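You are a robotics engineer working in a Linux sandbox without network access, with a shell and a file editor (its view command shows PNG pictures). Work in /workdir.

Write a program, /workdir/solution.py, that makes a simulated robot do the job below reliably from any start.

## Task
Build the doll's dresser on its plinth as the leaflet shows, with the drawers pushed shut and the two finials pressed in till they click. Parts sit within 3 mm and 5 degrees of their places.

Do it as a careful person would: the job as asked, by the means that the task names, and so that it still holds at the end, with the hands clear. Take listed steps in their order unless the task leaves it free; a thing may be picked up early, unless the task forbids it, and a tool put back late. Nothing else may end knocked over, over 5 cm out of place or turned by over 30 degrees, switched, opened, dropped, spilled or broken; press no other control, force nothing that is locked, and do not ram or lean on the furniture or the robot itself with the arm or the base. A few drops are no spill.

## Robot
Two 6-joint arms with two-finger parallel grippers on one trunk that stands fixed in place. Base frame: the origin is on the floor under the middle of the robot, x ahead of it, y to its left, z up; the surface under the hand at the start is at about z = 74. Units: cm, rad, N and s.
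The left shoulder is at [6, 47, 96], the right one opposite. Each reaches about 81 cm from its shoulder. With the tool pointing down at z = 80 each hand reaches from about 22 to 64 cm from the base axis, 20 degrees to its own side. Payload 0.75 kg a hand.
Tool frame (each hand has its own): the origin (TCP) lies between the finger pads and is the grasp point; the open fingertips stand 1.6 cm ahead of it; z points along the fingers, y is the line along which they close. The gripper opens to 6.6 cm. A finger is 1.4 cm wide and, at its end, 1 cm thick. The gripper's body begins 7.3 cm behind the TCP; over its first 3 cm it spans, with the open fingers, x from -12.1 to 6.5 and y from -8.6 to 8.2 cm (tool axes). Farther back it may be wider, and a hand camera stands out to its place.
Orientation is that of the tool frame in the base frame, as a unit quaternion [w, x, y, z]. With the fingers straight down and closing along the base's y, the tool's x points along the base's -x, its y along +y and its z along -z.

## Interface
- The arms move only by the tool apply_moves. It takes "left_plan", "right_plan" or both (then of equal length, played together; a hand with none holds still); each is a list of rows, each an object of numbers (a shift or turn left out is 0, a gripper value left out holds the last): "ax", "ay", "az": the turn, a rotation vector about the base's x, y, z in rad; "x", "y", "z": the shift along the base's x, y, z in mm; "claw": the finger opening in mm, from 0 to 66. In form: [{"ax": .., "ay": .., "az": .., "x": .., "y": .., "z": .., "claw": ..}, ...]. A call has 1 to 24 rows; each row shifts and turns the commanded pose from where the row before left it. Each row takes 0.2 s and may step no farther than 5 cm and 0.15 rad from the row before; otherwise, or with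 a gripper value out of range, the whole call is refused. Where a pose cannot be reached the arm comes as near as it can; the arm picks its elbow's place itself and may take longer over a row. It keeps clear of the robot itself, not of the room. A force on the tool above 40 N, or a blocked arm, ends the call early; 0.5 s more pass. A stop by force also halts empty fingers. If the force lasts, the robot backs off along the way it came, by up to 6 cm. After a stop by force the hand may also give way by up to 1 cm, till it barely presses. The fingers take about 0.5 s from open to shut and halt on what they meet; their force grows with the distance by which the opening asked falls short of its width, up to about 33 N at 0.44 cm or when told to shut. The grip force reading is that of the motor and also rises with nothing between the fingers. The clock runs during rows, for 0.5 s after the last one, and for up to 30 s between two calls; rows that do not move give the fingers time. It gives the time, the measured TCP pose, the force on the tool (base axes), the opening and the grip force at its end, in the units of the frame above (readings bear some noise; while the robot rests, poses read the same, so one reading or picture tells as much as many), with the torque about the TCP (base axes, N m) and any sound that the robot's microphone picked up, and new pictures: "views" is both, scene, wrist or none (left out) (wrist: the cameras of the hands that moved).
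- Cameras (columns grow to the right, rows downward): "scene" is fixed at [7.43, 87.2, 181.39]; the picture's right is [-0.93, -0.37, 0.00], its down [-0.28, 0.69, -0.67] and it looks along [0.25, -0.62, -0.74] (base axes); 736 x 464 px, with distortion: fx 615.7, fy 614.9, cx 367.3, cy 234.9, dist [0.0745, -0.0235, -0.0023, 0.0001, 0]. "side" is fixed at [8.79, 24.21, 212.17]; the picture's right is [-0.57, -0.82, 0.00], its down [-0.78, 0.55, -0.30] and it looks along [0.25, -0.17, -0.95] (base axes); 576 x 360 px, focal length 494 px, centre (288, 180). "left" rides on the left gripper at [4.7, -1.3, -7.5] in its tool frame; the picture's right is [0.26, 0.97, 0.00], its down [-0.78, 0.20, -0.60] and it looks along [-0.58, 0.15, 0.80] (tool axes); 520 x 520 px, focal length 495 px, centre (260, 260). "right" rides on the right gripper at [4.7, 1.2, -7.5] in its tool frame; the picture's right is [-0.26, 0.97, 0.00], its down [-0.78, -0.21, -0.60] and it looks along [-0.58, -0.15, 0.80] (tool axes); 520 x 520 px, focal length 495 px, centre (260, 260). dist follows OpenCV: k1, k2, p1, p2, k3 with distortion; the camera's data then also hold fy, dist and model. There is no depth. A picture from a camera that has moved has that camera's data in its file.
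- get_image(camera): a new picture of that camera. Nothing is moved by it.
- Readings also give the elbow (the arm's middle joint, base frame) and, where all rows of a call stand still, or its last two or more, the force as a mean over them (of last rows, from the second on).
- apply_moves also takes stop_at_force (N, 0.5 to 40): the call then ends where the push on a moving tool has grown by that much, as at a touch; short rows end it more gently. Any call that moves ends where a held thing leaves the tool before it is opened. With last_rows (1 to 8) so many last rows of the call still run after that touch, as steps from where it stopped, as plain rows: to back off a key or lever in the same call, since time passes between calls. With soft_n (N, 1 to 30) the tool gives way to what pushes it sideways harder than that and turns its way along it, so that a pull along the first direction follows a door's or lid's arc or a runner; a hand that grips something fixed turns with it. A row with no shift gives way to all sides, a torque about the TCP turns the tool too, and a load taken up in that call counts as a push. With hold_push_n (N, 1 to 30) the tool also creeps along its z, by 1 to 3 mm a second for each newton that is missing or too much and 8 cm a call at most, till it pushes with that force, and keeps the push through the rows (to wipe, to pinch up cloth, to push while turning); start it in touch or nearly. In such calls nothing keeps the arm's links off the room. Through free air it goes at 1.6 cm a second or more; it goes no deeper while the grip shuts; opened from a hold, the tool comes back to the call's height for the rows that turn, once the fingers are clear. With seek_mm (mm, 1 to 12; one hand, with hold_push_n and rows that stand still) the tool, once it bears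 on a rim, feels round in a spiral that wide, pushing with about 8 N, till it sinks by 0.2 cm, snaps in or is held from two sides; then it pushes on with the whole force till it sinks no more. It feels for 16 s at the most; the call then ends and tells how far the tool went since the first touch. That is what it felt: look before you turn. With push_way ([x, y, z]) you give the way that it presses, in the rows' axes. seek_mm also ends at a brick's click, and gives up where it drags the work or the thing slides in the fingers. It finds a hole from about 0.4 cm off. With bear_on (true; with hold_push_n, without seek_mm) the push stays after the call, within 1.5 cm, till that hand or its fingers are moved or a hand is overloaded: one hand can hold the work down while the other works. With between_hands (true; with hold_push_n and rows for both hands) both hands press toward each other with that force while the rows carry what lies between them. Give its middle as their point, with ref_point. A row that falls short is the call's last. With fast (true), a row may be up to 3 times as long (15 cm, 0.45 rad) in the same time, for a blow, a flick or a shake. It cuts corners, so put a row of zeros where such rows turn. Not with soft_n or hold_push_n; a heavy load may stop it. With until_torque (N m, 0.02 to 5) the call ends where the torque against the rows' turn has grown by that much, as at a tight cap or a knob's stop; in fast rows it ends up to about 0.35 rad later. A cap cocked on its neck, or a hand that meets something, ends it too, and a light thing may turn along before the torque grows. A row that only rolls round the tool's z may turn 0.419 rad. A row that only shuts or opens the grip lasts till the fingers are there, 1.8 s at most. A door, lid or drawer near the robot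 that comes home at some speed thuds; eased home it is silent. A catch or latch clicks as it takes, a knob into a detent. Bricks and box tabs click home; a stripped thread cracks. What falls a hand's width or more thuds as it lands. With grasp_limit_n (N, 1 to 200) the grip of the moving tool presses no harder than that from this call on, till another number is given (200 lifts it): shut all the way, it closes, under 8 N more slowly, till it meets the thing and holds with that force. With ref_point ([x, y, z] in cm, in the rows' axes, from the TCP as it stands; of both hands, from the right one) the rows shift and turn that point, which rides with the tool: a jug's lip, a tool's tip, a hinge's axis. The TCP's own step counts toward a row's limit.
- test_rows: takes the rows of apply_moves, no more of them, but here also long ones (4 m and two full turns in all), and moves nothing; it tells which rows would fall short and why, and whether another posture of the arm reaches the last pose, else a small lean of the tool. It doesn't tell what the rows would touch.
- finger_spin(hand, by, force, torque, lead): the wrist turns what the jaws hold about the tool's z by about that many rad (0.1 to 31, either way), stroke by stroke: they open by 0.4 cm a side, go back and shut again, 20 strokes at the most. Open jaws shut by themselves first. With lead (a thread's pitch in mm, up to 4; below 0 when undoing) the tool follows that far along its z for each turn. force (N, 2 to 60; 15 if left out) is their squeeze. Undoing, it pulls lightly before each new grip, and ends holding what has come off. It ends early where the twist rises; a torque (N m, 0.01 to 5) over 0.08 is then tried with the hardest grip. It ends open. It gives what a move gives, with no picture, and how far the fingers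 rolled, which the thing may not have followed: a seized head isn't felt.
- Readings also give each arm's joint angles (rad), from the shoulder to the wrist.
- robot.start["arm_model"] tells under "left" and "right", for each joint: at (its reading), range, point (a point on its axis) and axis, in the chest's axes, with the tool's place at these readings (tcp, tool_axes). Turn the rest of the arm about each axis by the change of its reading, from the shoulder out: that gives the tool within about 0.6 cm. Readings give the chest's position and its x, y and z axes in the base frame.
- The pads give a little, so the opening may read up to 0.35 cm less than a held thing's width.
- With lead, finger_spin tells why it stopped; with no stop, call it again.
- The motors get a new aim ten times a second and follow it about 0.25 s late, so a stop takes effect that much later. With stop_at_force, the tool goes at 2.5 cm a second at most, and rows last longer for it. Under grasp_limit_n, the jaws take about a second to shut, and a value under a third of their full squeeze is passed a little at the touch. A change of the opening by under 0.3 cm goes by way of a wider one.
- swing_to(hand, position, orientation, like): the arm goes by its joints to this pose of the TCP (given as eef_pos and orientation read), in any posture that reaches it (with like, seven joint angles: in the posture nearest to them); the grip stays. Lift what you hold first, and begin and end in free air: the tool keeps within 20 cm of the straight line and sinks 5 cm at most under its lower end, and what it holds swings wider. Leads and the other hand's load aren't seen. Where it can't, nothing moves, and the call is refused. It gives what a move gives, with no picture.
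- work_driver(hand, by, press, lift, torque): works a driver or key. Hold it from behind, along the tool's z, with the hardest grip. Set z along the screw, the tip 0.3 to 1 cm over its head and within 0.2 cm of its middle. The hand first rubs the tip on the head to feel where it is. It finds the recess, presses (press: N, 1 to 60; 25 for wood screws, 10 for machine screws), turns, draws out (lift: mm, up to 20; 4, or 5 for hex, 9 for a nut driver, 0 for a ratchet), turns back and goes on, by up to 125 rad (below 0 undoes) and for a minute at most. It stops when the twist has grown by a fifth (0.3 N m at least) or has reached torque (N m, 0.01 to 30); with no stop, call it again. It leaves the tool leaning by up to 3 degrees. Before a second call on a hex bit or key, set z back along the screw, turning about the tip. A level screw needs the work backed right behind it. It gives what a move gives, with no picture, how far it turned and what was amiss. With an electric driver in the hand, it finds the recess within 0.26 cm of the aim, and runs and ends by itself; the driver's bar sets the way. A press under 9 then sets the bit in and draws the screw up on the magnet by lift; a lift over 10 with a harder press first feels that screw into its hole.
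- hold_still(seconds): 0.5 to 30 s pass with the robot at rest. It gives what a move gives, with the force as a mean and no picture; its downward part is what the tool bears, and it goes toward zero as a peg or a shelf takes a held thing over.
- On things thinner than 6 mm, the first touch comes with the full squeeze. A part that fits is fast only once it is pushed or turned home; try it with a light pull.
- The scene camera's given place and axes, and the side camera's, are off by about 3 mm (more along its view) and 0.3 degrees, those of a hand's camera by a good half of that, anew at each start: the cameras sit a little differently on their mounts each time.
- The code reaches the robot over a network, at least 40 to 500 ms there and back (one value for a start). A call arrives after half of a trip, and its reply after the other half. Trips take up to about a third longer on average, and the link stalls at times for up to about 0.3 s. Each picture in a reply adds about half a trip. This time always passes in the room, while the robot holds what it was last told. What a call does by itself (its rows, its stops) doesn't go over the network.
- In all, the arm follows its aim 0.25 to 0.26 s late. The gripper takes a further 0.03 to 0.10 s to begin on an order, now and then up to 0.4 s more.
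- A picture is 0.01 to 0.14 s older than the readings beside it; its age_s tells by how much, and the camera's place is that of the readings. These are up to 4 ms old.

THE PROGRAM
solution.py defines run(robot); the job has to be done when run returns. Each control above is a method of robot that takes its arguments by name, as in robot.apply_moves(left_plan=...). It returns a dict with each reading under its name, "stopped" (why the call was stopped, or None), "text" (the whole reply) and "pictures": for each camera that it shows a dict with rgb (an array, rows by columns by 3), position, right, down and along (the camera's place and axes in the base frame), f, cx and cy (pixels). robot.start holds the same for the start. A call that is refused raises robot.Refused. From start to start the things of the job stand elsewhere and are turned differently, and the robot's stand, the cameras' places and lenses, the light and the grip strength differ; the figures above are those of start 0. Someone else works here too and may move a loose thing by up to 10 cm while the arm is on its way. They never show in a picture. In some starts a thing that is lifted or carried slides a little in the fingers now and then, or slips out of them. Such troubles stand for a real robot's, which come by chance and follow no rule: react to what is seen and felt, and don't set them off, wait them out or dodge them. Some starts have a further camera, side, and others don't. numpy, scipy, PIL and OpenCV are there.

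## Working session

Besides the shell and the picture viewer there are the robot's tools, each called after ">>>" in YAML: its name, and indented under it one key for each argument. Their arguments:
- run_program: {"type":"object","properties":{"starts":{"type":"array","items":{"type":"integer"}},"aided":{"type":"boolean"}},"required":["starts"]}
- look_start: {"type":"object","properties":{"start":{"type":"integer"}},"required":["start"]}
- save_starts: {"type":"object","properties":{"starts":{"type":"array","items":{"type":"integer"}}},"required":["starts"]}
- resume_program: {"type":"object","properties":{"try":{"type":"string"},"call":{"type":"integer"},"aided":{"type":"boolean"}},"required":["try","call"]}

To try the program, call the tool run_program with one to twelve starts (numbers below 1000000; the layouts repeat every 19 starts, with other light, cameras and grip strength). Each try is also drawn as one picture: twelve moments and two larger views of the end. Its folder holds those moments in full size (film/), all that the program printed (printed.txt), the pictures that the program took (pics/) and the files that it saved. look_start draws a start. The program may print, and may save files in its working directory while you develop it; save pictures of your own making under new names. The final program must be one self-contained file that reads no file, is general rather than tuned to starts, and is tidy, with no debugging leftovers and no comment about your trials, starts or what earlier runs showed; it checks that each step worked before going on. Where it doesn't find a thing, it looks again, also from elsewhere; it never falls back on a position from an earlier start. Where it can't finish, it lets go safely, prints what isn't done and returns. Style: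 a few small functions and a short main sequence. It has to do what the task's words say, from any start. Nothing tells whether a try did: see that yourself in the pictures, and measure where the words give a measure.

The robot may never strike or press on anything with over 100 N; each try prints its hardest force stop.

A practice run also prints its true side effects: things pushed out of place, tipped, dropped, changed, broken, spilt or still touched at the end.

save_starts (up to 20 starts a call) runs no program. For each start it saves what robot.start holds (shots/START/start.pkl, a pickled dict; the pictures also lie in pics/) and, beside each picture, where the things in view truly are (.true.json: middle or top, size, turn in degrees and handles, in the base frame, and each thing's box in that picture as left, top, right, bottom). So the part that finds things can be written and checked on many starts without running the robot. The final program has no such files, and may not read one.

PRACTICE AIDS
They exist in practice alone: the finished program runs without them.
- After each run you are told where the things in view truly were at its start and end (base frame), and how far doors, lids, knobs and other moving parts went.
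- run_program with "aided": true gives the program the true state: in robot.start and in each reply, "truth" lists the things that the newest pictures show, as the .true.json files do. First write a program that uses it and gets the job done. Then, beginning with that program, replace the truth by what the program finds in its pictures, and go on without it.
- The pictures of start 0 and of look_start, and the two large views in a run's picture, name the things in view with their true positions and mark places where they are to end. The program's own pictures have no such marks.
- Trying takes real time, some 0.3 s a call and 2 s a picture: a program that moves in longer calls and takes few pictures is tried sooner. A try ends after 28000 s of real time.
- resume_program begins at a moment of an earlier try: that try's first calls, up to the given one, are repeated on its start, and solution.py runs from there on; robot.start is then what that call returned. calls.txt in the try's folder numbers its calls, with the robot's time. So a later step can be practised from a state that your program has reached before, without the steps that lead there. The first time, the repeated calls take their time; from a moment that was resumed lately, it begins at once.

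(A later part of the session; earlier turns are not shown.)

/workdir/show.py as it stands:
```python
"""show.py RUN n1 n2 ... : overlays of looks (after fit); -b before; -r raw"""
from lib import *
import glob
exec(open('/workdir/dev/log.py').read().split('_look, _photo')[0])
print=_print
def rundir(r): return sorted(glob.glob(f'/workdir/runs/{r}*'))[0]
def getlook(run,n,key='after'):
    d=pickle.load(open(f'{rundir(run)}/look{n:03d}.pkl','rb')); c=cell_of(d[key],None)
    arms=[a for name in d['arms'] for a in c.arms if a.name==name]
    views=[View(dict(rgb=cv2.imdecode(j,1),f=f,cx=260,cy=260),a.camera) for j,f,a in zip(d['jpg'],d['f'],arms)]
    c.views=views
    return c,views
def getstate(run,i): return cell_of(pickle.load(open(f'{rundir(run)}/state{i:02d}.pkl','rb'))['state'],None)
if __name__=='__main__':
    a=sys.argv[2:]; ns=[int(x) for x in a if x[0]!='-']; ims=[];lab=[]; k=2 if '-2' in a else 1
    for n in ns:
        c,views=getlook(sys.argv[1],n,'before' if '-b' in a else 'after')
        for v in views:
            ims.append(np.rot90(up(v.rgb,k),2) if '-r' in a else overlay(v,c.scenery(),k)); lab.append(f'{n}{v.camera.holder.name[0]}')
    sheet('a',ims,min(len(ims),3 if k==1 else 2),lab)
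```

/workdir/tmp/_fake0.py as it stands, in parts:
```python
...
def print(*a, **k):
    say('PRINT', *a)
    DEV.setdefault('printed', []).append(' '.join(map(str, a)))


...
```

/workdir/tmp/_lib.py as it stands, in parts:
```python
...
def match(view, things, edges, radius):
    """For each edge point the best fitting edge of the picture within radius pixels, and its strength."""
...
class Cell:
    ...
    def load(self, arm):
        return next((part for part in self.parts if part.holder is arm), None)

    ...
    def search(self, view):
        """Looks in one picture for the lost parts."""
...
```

```bash
cd /workdir; cp -r src tmp/src_023; cat > dl.sh <<'EOF'
#!/bin/bash
# dl.sh RUN [width] : digest
grep "DROP\|PRINT Try\|PRINT SKIP\|STEP\|search.*\['.*\[\|examine\|^\[[0-9]* [0-9]*s\] take\|lay_down \[" runs/$1/log.txt | sed 's/PRINT Trying again: /!! /; s/     search/ search/' | cut -c1-${2:-170}
EOF
chmod +x dl.sh; ./dl.sh 023_start76 | sed -n 7,50p; echo; ./dl.sh 023_start79 | sed -n 7,45p
```

```text
[53 122s] take cupboard side at [-16.35  17.2    4.6 ] left w0.6 at [0.  0.  2.3] z[ 0.31  0.   -0.95] cam[-1.   0.  -0.3]
[77 181s] === STEP 2 cupboard side
[77 181s] take cupboard side at [-16.35  21.9    4.6 ] left w0.6 at [0.  0.  2.3] z[ 0.1   0.   -0.99] cam[-1.   0.  -0.1]
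[97 223s] === STEP 3 drawer shelf
[97 223s] take red drawer at [-9.56  4.26  1.53] left w5.5 at [0.6 0.  0.5] z[ 0.  0. -1.] cam[-1.  0. -0.]
[104 248s] lay_down [-9.   30.    1.53] [[1.0, 0.0, 0.0], [0.0, 1.0, 0.0], [0.0, 0.0, 1.0]]
[111 266s] take drawer shelf at [ -3.5 -18.2   1.1] right w4.5 at [ 0.  -3.1  0.4] z[ 0.    0.31 -0.95] cam[0.  1.  0.3]
[117 284s] lay_down [-17.     2.     0.28] [[1.0, 0.0, 0.0], [0.0, 1.0, 0.0], [0.0, 0.0, 1.0]]
[118 288s] DROP drawer shelf [2.4  1.06 5.79]
[120 292s] !! the right arm stopped: injected drop.
[122 296s]  search ['drawer shelf'] -> []
[125 307s]  search ['drawer shelf'] -> ['drawer shelf [ -0.61 -17.18   1.06] [-0. 14.  1.] true-est +1.1 +0.8 -1.6 yaw 2 tilt 14']
[125 307s] examine drawer shelf [ -0.61 -17.18   1.06]
[129 318s] !! the drawer shelf cannot be brought to its place as it lies.
[131 349s] !! the drawer shelf cannot be brought to its place as it lies.
[133 370s] !! the drawer shelf cannot be brought to its place as it lies.
[135 393s] !! the drawer shelf cannot be brought to its place as it lies.
[135 393s] PRINT SKIP drawer shelf
[139 418s] take red drawer at [-7.78 21.38  1.53] left w5.5 at [-1.2  0.   0.5] z[ 0.59  0.   -0.81] cam[0.8 0.  0.6]
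[146 440s] DROP red drawer [0.35 0.   3.5 ]
[148 444s] !! the left arm stopped: injected drop.
[151 449s]  search ['red drawer'] -> ['red drawer [-7.49 21.33  1.53] [ 0.  0. 27.] true-est -0.1 +0.7 -0.3 yaw 27 tilt 0']
[151 449s] take red drawer at [-7.49 21.33  1.53] left w5.5 at [-0.7  0.   0.5] z[ 0.31  0.   -0.95] cam[-1.   0.  -0.3]
[185 534s] === STEP 4 red drawer
[185 534s] take red drawer at [-8.93 30.07  1.53] left w5.5 at [-1.2  0.   0.5] z[ 0.21  0.   -0.98] cam[1.  0.  0.2]
[192 560s] DROP red drawer [ 0.06 -0.26  3.23]
[194 564s] !! the left arm stopped: injected drop.
[197 568s]  search ['red drawer'] -> ['red drawer [-8.76 29.92  1.53] [-0.  0. -0.] true-est +0.6 -0.2 -0.3 yaw -1 tilt 0']
[197 568s] take red drawer at [-8.76 29.92  1.53] left w5.5 at [-1.2  0.   0.5] z[ 0.21  0.   -0.98] cam[1.  0.  0.2]
[231 650s] === STEP 5 blue drawer
[231 650s] take blue drawer at [ -8.56 -30.91   1.51] right w5.5 at [-1.2  0.   0.5] z[ 0.74  0.   -0.67] cam[0.7 0.  0.7]
[242 692s] DROP blue drawer [0.88 1.38 4.48]
[244 696s] !! the right arm stopped: injected drop.
[246 700s]  search ['blue drawer'] -> []
[249 711s]  search ['blue drawer'] -> ['blue drawer [ -7.62 -29.46   1.53] [0. 0. 0.] true-est +0.2 -0.4 -0.3 yaw 0 tilt 0']
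[249 711s] take blue drawer at [-17.51 -30.81   1.49] right w5.5 at [-1.2  0.   0.5] z[ 0.74  0.   -0.67] cam[-0.7  0.  -0.7]
[279 791s]  search ['blue drawer'] -> []
[279 791s]  search ['blue drawer'] -> []
[279 791s] !! the blue drawer is not in its joints.
[283 832s]  search ['blue drawer'] -> []
[285 843s]  search ['blue drawer'] -> []
[287 848s]  search ['blue drawer'] -> []
[289 862s]  search ['blue drawer'] -> []
[291 877s]  search ['blue drawer'] -> []

[32 88s] === STEP 1 cupboard side
[32 88s] take cupboard side at [-16.35  17.2    4.6 ] left w0.6 at [0.  0.  2.3] z[ 0.21  0.   -0.98] cam[-1.   0.  -0.2]
[57 144s] === STEP 2 cupboard side
[57 144s] take cupboard side at [-16.35  21.9    4.6 ] left w0.6 at [0.  0.  2.3] z[ 0.  0. -1.] cam[-1.  0. -0.]
[84 196s] === STEP 3 drawer shelf
[84 196s] take drawer shelf at [ -3.5 -18.2   1.1] right w4.5 at [ 0.  -4.4  0. ] z[ 0.    0.59 -0.81] cam[0.  0.8 0.6]
[92 223s] DROP drawer shelf [-4.33  4.46  5.01]
[94 226s] !! the right arm stopped: injected drop.
[96 231s]  search ['drawer shelf'] -> []
[99 239s]  search ['drawer shelf'] -> ['drawer shelf [ -7.68 -13.29   0.28] [   0.    0. -169.] true-est +1.8 -2.1 +11.2 yaw 11 tilt 32']
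[99 239s] examine drawer shelf [ -7.68 -13.29   0.28]
[103 249s]  search ['drawer shelf'] -> []
[103 249s]  search ['drawer shelf'] -> ['drawer shelf [-4.09 -2.1   2.24] [-2.  4. -3.] true-est -34.1 -114.0 -8.4 yaw 11 tilt 32']
[103 249s] examine drawer shelf [-4.09 -2.1   2.24]
[107 269s]  search ['drawer shelf'] -> []
[107 269s]  search ['drawer shelf'] -> ['drawer shelf [ -7.68 -13.46   0.28] [ 0.  0. 11.] true-est +1.8 -0.4 +11.2 yaw 11 tilt 32']
[107 269s] examine drawer shelf [ -7.68 -13.46   0.28]
[111 283s]  search ['drawer shelf'] -> []
[111 283s]  search ['drawer shelf'] -> []
[113 297s]  search ['drawer shelf'] -> []
[115 303s]  search ['drawer shelf'] -> []
[117 313s]  search ['drawer shelf'] -> []
[119 318s]  search ['drawer shelf'] -> ['drawer shelf [ -7.73 -13.05   0.27] [  -0.   -0. -170.] true-est +2.3 -4.5 +11.3 yaw 11 tilt 32']
[119 318s] examine drawer shelf [ -7.73 -13.05   0.27]
[123 330s]  search ['drawer shelf'] -> []
[123 330s]  search ['drawer shelf'] -> []
[125 350s]  search ['drawer shelf'] -> []
[127 356s]  search ['drawer shelf'] -> ['drawer shelf [ -7.54 -13.91   0.28] [  -0.   -0. -169.] true-est +0.4 +4.1 +11.2 yaw 11 tilt 32']
[127 356s] examine drawer shelf [ -7.54 -13.91   0.28]
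[132 367s]  search ['drawer shelf'] -> []
[132 367s]  search ['drawer shelf'] -> ['drawer shelf [ -7.21 -15.96   0.27] [  -0.   -0. -170.] true-est -2.9 +24.6 +11.3 yaw 11 tilt 32']
[132 367s] examine drawer shelf [ -7.21 -15.96   0.27]
[136 388s]  search ['drawer shelf'] -> []
[136 388s]  search ['drawer shelf'] -> ['drawer shelf [-4.17 -4.6   2.54] [ -1.   3. 178.] true-est -33.3 -89.0 -11.4 yaw 11 tilt 32']
[136 388s] examine drawer shelf [-4.17 -4.6   2.54]
[140 407s]  search ['drawer shelf'] -> []
[140 407s]  search ['drawer shelf'] -> []
[142 420s]  search ['drawer shelf'] -> []
[144 426s]  search ['drawer shelf'] -> ['drawer shelf [ -7.87 -13.76   2.03] [-5. 28.  5.] true-est +3.7 +2.6 -6.3 yaw 11 tilt 32']
```

```bash
cd /workdir && cat > tmp/dig.py <<'EOF'
import sys,re,itertools
for r in sys.argv[1:]:
    out=[]
    for l in open(f'/workdir/runs/{r}/log.txt'):
        m=re.match(r'\[(\d+) (\d+)s\] +(.*)',l)
        if not m: continue
        t=m[3]
        if t.startswith('look') and t[4].isdigit(): look=t.split()[0][4:]
        if t.startswith('==='): out.append(f'\n {m[2]}s '+t[9:])
        elif t.startswith('DROP '): out.append(f'DROP@{look}')
        elif t.startswith('PRINT Try') and 'injected' not in t: out.append('!'+t[20:].replace('the ','').replace(' to its place as it lies','')[:45])
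        elif t.startswith('PRINT SKIP'): out.append('SKIP')
        elif t.startswith('search') and out:
            f=re.findall(r"true-est (\S+ \S+ \S+) yaw \S+ tilt (\d+)",t)
            out.append(f"<{look}:{f[0][0]} t{f[0][1]}>" if f else '.')
    print('=====',r,' '.join(k if n==1 else f'{k}x{n}' for k,n in ((k,len(list(g))) for k,g in itertools.groupby(out)))[:2600])
EOF
python3 tmp/dig.py 023_start77 023_start78 023_start80 023_start81 023_start83 023_start84 023_start85 023_start86 023_start91 023_start94
```

```text
===== 023_start77 
 0s 0 cupboard side <1:+1.6 -1.8 -0.3 t0> <2:+1.1 -0.5 -0.4 t0> 
 90s 1 cupboard side 
 146s 2 worktop 
 214s 3 rack side DROP@16 !rack side has slipped out of fingers. .x6 <23:+21.3 -3.8 -28.3 t0> .x3 <26:-86.4 +216.4 +30.6 t0> .x17 
 568s 4 rack side .x24 !no rack side is to be seen. .x15 <86:+10.9 +5.2 -8.3 t0> DROP@88 . <90:-49.6 -52.9 +29.7 t0> .x24 !no rack side is to be seen. .x8 <122:+26.0 -168.3 +31.0 t0> .x17 !no rack side is to be seen. .x24 !no rack side is to be seen. SKIP
===== 023_start78 
 0s 0 cupboard side <1:+0.9 +0.7 -0.4 t0> <2:-0.7 +1.2 -0.2 t0> <3:-104.9 +76.3 -15.0 t0> <4:-0.3 +0.1 -0.3 t0> 
 102s 1 cupboard side 
 141s 2 worktop DROP@13 !worktop has slipped out of fingers. . <15:-1.1 -0.4 +0.3 t0> 
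 268s 3 rack side <27:+35.8 -14.4 +79.9 t90> !rack side is not in its joints. .x22 <49:+2.6 -4.7 -3.4 t90> .x2 !rack side does not go in. 
 754s 4 rack side .x24 !no rack side is to be seen. .x3 <106:+40.4 -34.0 +82.4 t90> !fingers closed to 0.0 cm on rack side. !right arm does not get its fingers round rackx2 !fingers closed to 0.0 cm on rack side. SKIP DROP@112 !cornice has slipped out of fingers. . <114:-0.1 -0.5 +0.7 t5> <121:+36.4 -59.0 +80.1 t90> . <121:+9.2 +17.8 +69.7 t9> !cornice is not in its joints. .x6 <126:+14.7 +6.3 -10.8 t4> <127:+1.3 -0.7 -2.1 t90> .x3 <131:-4.4 -205.3 +165.0 t9> .x4 <135:-73.7 +13.9 +167.0 t9> .x4 <139:-7.8 -207.9 +165.0 t9> .x4 <143:+4.8 +4.2 -4.1 t9> !cornice is not in its joints.
===== 023_start80 
 0s 0 cupboard side <1:+0.0 +2.9 -0.3 t0> <2:-1.9 -1.5 -0.5 t0> <3:-0.6 -0.4 -0.3 t0> 
 88s 1 cupboard side 
 143s 2 worktop DROP@12 !worktop has slipped out of fingers. . <14:-0.2 -0.9 -0.1 t0> 
 296s 3 rack side 
 384s 4 rack side 
 448s 5 cornice DROP@32 !cornice has slipped out of fingers. . <34:-0.4 +0.6 -0.0 t0> 
 612s 6 finial !left arm stopped: stopped in row 7 (left hand !left arm stopped: stopped in row 4 (left hand 
 808s 7 finial DROP@47 !finial has slipped out of fingers. .x5 <53:-66.4 +283.8 +183.6 t0>
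===== 023_start81 
 0s 0 cupboard side <1:+1.5 +0.2 -0.2 t0> <2:+1.6 -1.5 -0.3 t0> <3:+0.7 -0.9 -0.3 t0> DROP@4 .x7 <12:+40.0 +186.4 +13.8 t0> .x6 <18:+1.2 -9.7 -10.4 t0> .x7 <25:+9.9 -9.7 -11.8 t0> .x4 <29:-68.9 +87.4 +11.0 t0> .x4 
 380s 1 cupboard side .x25 !cupboard side is not where it was. .x24 !no cupboard side is to be seen. .x7 <93:+199.6 +0.1 +16.2 t0> .x2 <95:+12.9 -5.9 -9.7 t0> .x6 <103:+10.9 +5.5 -10.9 t0> .x3 <106:+3.9 +6.8 -7.7 t0> .x5 <111:+99.7 -107.1 +7.0 t0> <112:+14.3 -14.7 -5.7 t0> .x3 DROP@115 .x2 <118:-2.6 +2.0 +2.6 t90> .x18 <138:-28.3 -86.8 +7.3 t90> .x4 !cupboard side does not go in. .
===== 023_start83 
 0s 0 cupboard side <1:-1.0 +1.7 -0.3 t0> <2:+0.6 +0.3 -0.2 t0> 
 80s 1 cupboard side 
 143s 2 cupboard side 
 202s 3 drawer shelf DROP@18 . <20:+0.4 +0.4 -1.4 t0> <24:+1.0 -0.1 +0.1 t0> !drawer shelf is not where it was. !cupboard side is not in its place. .x5 <37:+4.5 -4.0 -2.8 t111> . <40:-17.0 -15.3 +18.8 t0> .x2 <41:-0.1 +0.2 -0.0 t0> .x5 !cupboard side cannot be brought. 
 658s 0 cupboard side <48:+6.6 -7.2 -5.4 t0> .x6 <54:+5.2 +20.2 -19.6 t90> .x8 <62:+8.7 -10.3 -9.5 t0> .x5 <67:+4.8 -7.3 -8.6 t0> .x2 <69:+5.3 +19.6 -19.9 t90> .x2 <71:+4.5 -8.0 -2.2 t90> 
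 997s 1 cupboard side !cupboard side cannot be brought.x5 SKIP 
 1144s 2 drawer shelf . <84:-32.3 -24.7 +12.9 t107> . <86:+69.9 +3.8 -0.3 t106> 
 1258s 3 red drawer .x5 <92:+4.0 -6.1 -4.6 t106> .x2 <94:+5.0 +4.6 -2.8 t106> .x5 <99:+1.7 -0.1 -1.3 t106> .x8 <107:+3.1 -7.9 -8.4 t0> .x2 <109:+5.8 +5.2 -3.3 t106> .x5 <114:+12.3 +26.1 +31.7 t0> .x4 DROP@118 !red drawer has slipped out of fingers.
===== 023_start84 
 0s 0 cupboard side <1:-2.6 +0.8 -0.5 t0> <2:-0.8 +0.1 -0.2 t0> DROP@3 .x2 <6:-138.8 +81.1 +29.5 t9> .x5 <11:+4.1 -5.3 -5.0 t9> 
 189s 1 cupboard side DROP@17 !cupboard side has slipped out of fingers. .x9 <27:+12.6 -97.8 +30.9 t0> .x10 <37:+13.5 -130.1 +32.7 t0> <38:+6.9 -12.3 -4.9 t0> .x2 <40:+0.6 -0.3 -0.4 t103> 
 458s 2 cupboard side DROP@46 .x2 <49:-0.1 -0.0 -0.7 t95> 
 650s 3 drawer shelf DROP@59 . <61:-0.7 -0.5 -0.0 t0> 
 849s 4 worktop !right arm stopped: stopped in row 12 (right h . DROP@73 . <75:-0.6 -0.5 -0.1 t0> !left arm does not get its fingers round workt 
 1062s 5 back panel DROP@87 !back panel has shifted in fingers.
===== 023_start85 
 0s 0 cupboard side <1:+2.6 -1.0 -0.3 t0> <2:+0.8 +0.9 -0.1 t0> <3:+0.2 -0.7 -0.3 t0> 
 99s 1 cupboard side 
 151s 2 worktop 
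 207s 3 rack side DROP@19 !rack side has slipped out of fingers. .x24 
 482s 4 rack side .x24 !no rack side is to be seen. .x24 !no rack side is to be seen. .x24 !no rack side is to be seen. .x24 !no rack side is to be seen. .x24 !no rack side is to be seen. SKIP DROP@168 !plate shelf has slipped out of fingers. .x2 <171:+0.5 -1.1 -1.7 t22> .x2 !plate shelf is not in its joints.
===== 023_start86 
 0s 0 cupboard side <1:+0.0 +0.4 -0.3 t0> <2:-0.1 +1.7 -0.2 t0> <3:-0.1 +0.2 -0.3 t0> 
 89s 1 cupboard side 
 138s 2 worktop 
 193s 3 rack side DROP@17 !left arm stopped: stopped in row 17 (left han .x9 <27:+2.9 -0.5 -5.0 t90> 
 379s 4 rack side DROP@33 <34:-0.0 +1.7 -0.7 t90> 
 543s 5 plate shelf DROP@42 <43:+4.7 -1.2 -6.1 t0> 
 775s 6 plate shelf . !plate shelf is not where it was. . <58:-0.1 +0.7 -0.0 t0> DROP@60 !plate shelf has slipped out of fingers. . <62:+0.1 -0.1 +0.2 t180> !plate shelf cannot be brought.x3 SKIP DROP@64 . <66:-0.1 -0.1 -0.1 t0>
===== 023_start91 
 0s 0 cupboard side <1:+1.1 +0.1 -0.3 t0> <2:+0.2 -0.1 -0.2 t0> <3:+0.3 -0.0 -0.3 t0> DROP@4 !cupboard side has slipped out of fingers. .x6 <11:-143.4 -98.6 +31.5 t0> . <12:+3.6 +10.5 -9.5 t0> .x3 <15:-108.9 +53.3 +25.8 t0> .x12 <27:-97.5 +75.8 +28.5 t0> .x5 !cupboard side has shifted in fingers. 
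 508s 1 cupboard side <45:-1.1 +0.3 +0.4 t90> DROP@47 !cupboard side has slipped out of fingers. .x8 <56:+14.0 -6.6 -10.8 t0> .x13 <69:+14.0 -6.5 -10.8 t0> .x2 <71:+13.8 -98.2 +31.6 t0> .x4 
 837s 2 cupboard side . <81:+19.4 -11.1 +30.0 t0> <82:+21.8 -58.7 +35.4 t0> <83:-14.4 -11.8 +19.6 t90> .x3 <86:+13.0 +30.5 -2.7 t0> .x10 <96:+11.4 -7.9 -11.8 t0> . <97:+5.4 +6.3 -3.5 t0> .x4 <101:+15.5 -68.9 +31.5 t0> <102:+11.6 -20.8 -8.6 t0> .x2 <104:+11.1 -6.1 -10.5 t0> . <105:+5.4 +6.4 -3.4 t0> <106:+10.8 -7.8 -7.7 t0> <107:+9.3 -7.2 -6.6 t0> <108:+10.3 -7.6 -7.0 t0> . !cupboard side is not where it was. .x8 <118:+22.8 -6.4 -18.8 t0> .x13 <131:+28.9 -36.1 +30.6 t0> . !cupboard side is not where it was. . <135:+33.7 +21.6 +14.6 t0> . <136:+6.4 +8.1 -3.0 t0> .x13 <149:+11.7 -5.9 -11.5 t0> <150:+4.9 -6.3 -3.3 t0> DROP@152
===== 023_start94 
 0s 0 cupboard side <1:-3.0 -0.5 -0.5 t0> <2:-1.8 -3.6 -0.2 t0> <3:+0.4 +0.4 -0.3 t0> 
 88s 1 cupboard side 
 130s 2 worktop DROP@13 . <15:+0.2 -0.0 -0.6 t0> 
 296s 3 rack side !no free way for left arm. 
 371s 4 rack side 
 422s 5 cornice DROP@32 . <34:+0.1 +1.3 -1.7 t0> !left arm does not get there. 
 614s 6 finial DROP@47 . <49:-1.6 -0.9 -0.9 t90> 
 905s 7 finial . !right arm does not get its fingers round fini . <63:-0.7 +0.3 -0.3 t0> !right arm does not get its fingers round fini DROP@65 . <67:-0.1 -0.8 -1.2 t90>
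```

```bash
cd /workdir && cat tmp/ml.py | head -30; python3 tmp/ml.py -r 023_start77:17 023_start81:5 023_start81:116 023_start84:4 023_start84:18 023_start85:20 023_start91:5 023_start91:48 023_start86:18
```

```text
"""ml.py [-r|-2|-b] run:look[l|r] ..."""
import sys,re; sys.path.insert(0,'/workdir')
from show import *
ims=[];lab=[]; k=2 if '-2' in sys.argv else 1
for a in [x for x in sys.argv[1:] if x[0]!='-']:
    run,n=a.split(':'); which=n.lstrip('0123456789'); n=int(n.rstrip('lr'))
    c,views=getlook(run,n,'before' if '-b' in sys.argv or '-s' in sys.argv else 'after')
    if '-s' in sys.argv: c.study(views)
    for v in views:
        if which and v.camera.holder.name[0]!=which: continue
        ims.append(np.rot90(up(v.rgb,k),2) if '-r' in sys.argv else overlay(v,c.scenery(),k)); lab.append(f'{run[-2:]}:{n}{v.camera.holder.name[0]}')
sheet('a',ims,min(len(ims),3 if k==1 else 2),lab)
```

View /workdir/tmp/a.png

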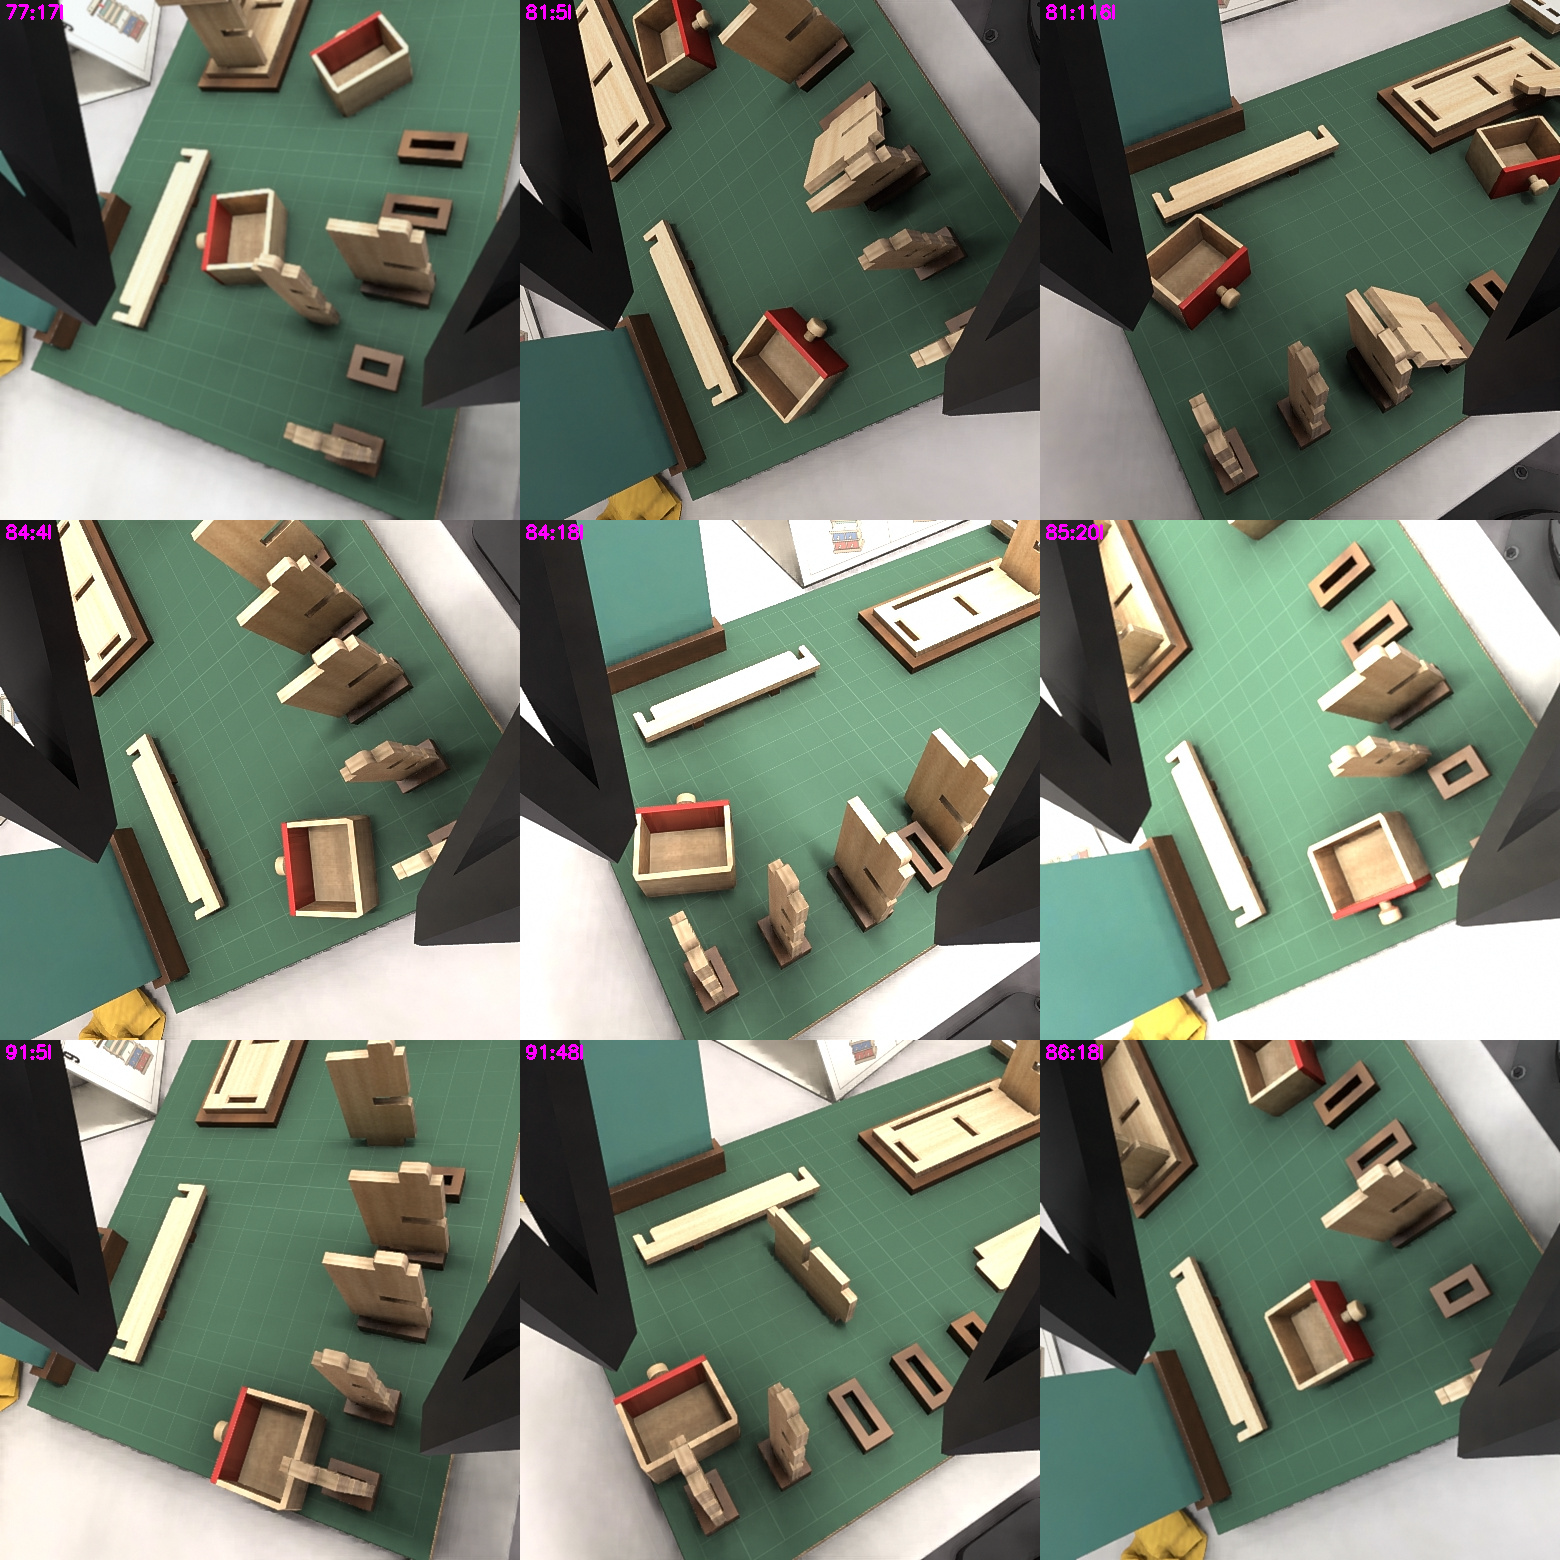

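```bash
cd /workdir && python3 - <<'EOF'
import pickle
d=pickle.load(open('runs/023_start81/look005.pkl','rb'))
print(d['truth'][:2])
EOF
for r in 77 81 84 91 79 78 83; do echo "$r: $(grep ' look[0-9]* l .* r ' runs/023_start$r/log.txt | sed 's/.*look\([0-9]*\) .*/\1/' | tr '\n' ' ')"; done; grep -A3 "examine" runs/023_start81/log.txt | grep "examine\|look" | cut -c1-90 | head -24
```

```text
[{'name': 'cupboard side', 'centre': [32.7, 15.0, 81.1], 'size': [0.6, 4.5, 8.8], 'yaw': -90.0, 'tilt': 0, 'foot_top_z': [76.7, 85.5]}, {'name': 'cupboard side', 'centre': [32.7, 22.3, 80.9], 'size': [0.6, 4.5, 8.8], 'yaw': -89.0, 'tilt': 39, 'foot_top_z': [77.2, 84.5]}]
77: 4 5 6 8 9 10 12 13 14 15 24 27 44 45 46 87 91 123 
81: 13 19 26 30 34 35 36 94 96 104 107 112 113 119 139 144 146 147 148 149 150 151 152 153 154 155 156 157 158 159 160 161 162 165 167 168 169 170 
84: 7 12 14 15 16 28 38 39 41 43 44 45 50 53 55 56 57 58 62 65 66 67 68 69 70 71 76 79 80 82 83 84 85 86 88 89 90 91 92 93 94 95 96 97 98 
91: 12 13 16 28 33 34 36 38 39 40 41 42 43 44 46 57 70 72 76 77 78 79 82 83 84 87 97 98 102 103 105 106 107 108 119 132 136 137 150 151 
79: 5 6 7 9 10 11 13 14 15 16 20 21 22 27 30 31 32 35 38 41 45 46 47 48 49 50 54 55 56 57 58 62 66 67 68 69 70 88 90 93 
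78: 4 6 7 8 10 11 12 16 18 19 20 21 22 24 25 26 27 28 50 52 53 54 55 56 57 58 59 60 61 62 63 64 65 66 67 68 69 70 71 72 73 74 75 76 77 78 107 115 117 118 119 120 121 122 123 127 129 132 136 140 144 146 147 148 149 150 151 
83: 4 5 6 7 9 10 11 13 14 15 21 25 27 28 29 30 38 41 43 49 55 63 68 70 72 75 77 78 79 80 82 83 84 85 86 87 88 93 95 100 108 110 115 
[37 120s] examine cupboard side [-20.3   -6.14   3.22]
[41 131s]  look13 l +1.7 +0.8 -0.8|+0.1 -0.1 +0.1 r -1.4 +1.5 +1.5|+0.3 +0.2 +0.4 all 1297
[51 172s] examine cupboard side [-16.42  13.47   5.64]
[56 183s]  look19 l -0.2 +1.1 -1.3|+0.3 +0.0 +0.1 r -0.8 +0.6 +1.4|+0.3 +0.4 +0.0 all 893/
[68 233s] examine cupboard side [-17.29  13.47   5.78]
[72 246s]  look26 l -0.1 +1.9 -1.3|+0.4 -0.0 +0.0 r -0.8 +1.2 +3.6|+0.3 +0.1 +0.0 all 882/
[78 286s] examine cupboard side [-9.41  3.76  3.5 ]
[82 297s]  look30 l +0.3 +0.5 +0.0|+0.1 +0.1 +0.2 r -0.3 -1.3 -0.2|-0.1 -0.0 -0.1 all 1323
[231 815s] examine cupboard side [-20.36  -6.21   3.28]
[235 827s]  look94 l +1.3 +3.5 -3.0|+0.7 -0.2 -0.0 r -0.5 -0.0 +1.2|+0.1 +0.1 -0.0 all 129
[237 839s] examine cupboard side [-1.69 -5.61  5.87]
[241 852s]  look96 l +1.5 +0.3 +0.8|-0.2 -0.2 +0.2 r -0.3 -0.6 -2.0|-0.3 -0.0 +0.0 all 143
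[255 900s] examine cupboard side [-1.49 -6.75  5.99]
[259 908s]  look104 l +0.5 +0.7 -0.1|-0.1 -0.1 +0.1 r -0.9 -0.0 -0.9|-0.1 +0.0 +0.1 all 14
[263 932s] examine cupboard side [-0.79 -6.88  5.67]
[267 943s]  look107 l +0.7 +1.8 -1.9|+0.3 +0.0 +0.1 r -0.3 +0.5 +0.8|+0.2 +0.0 -0.1 all 14
[275 984s] examine cupboard side [-10.37   4.51   4.2 ]
[279 995s]  look112 l +0.8 +2.3 -1.2|+0.3 +0.1 +0.3 r -0.3 +0.2 +1.9|+0.1 +0.1 +0.2 all 11
[279 995s] examine cupboard side [-1.83 -4.73  5.47]
[283 1008s]  look113 l +0.7 -0.1 +1.4|-0.1 -0.2 +0.1 r -0.0 -0.3 -1.9|-0.3 -0.0 -0.0 all 1
[306 1100s] examine cupboard side [-4.24 -5.3   2.24]
[310 1116s]  look119 l +1.2 +1.1 +0.4|+0.0 +0.0 +0.3 r -0.9 -0.4 -0.1|+0.0 +0.1 -0.0 all 1
[348 1251s] examine cupboard side [-1.67  3.58  1.77]
[352 1262s]  look139 l +0.9 +2.0 -0.6|+0.0 +0.0 +0.3 r -0.4 +0.4 +1.4|+0.1 -0.1 +0.2 all 1
```

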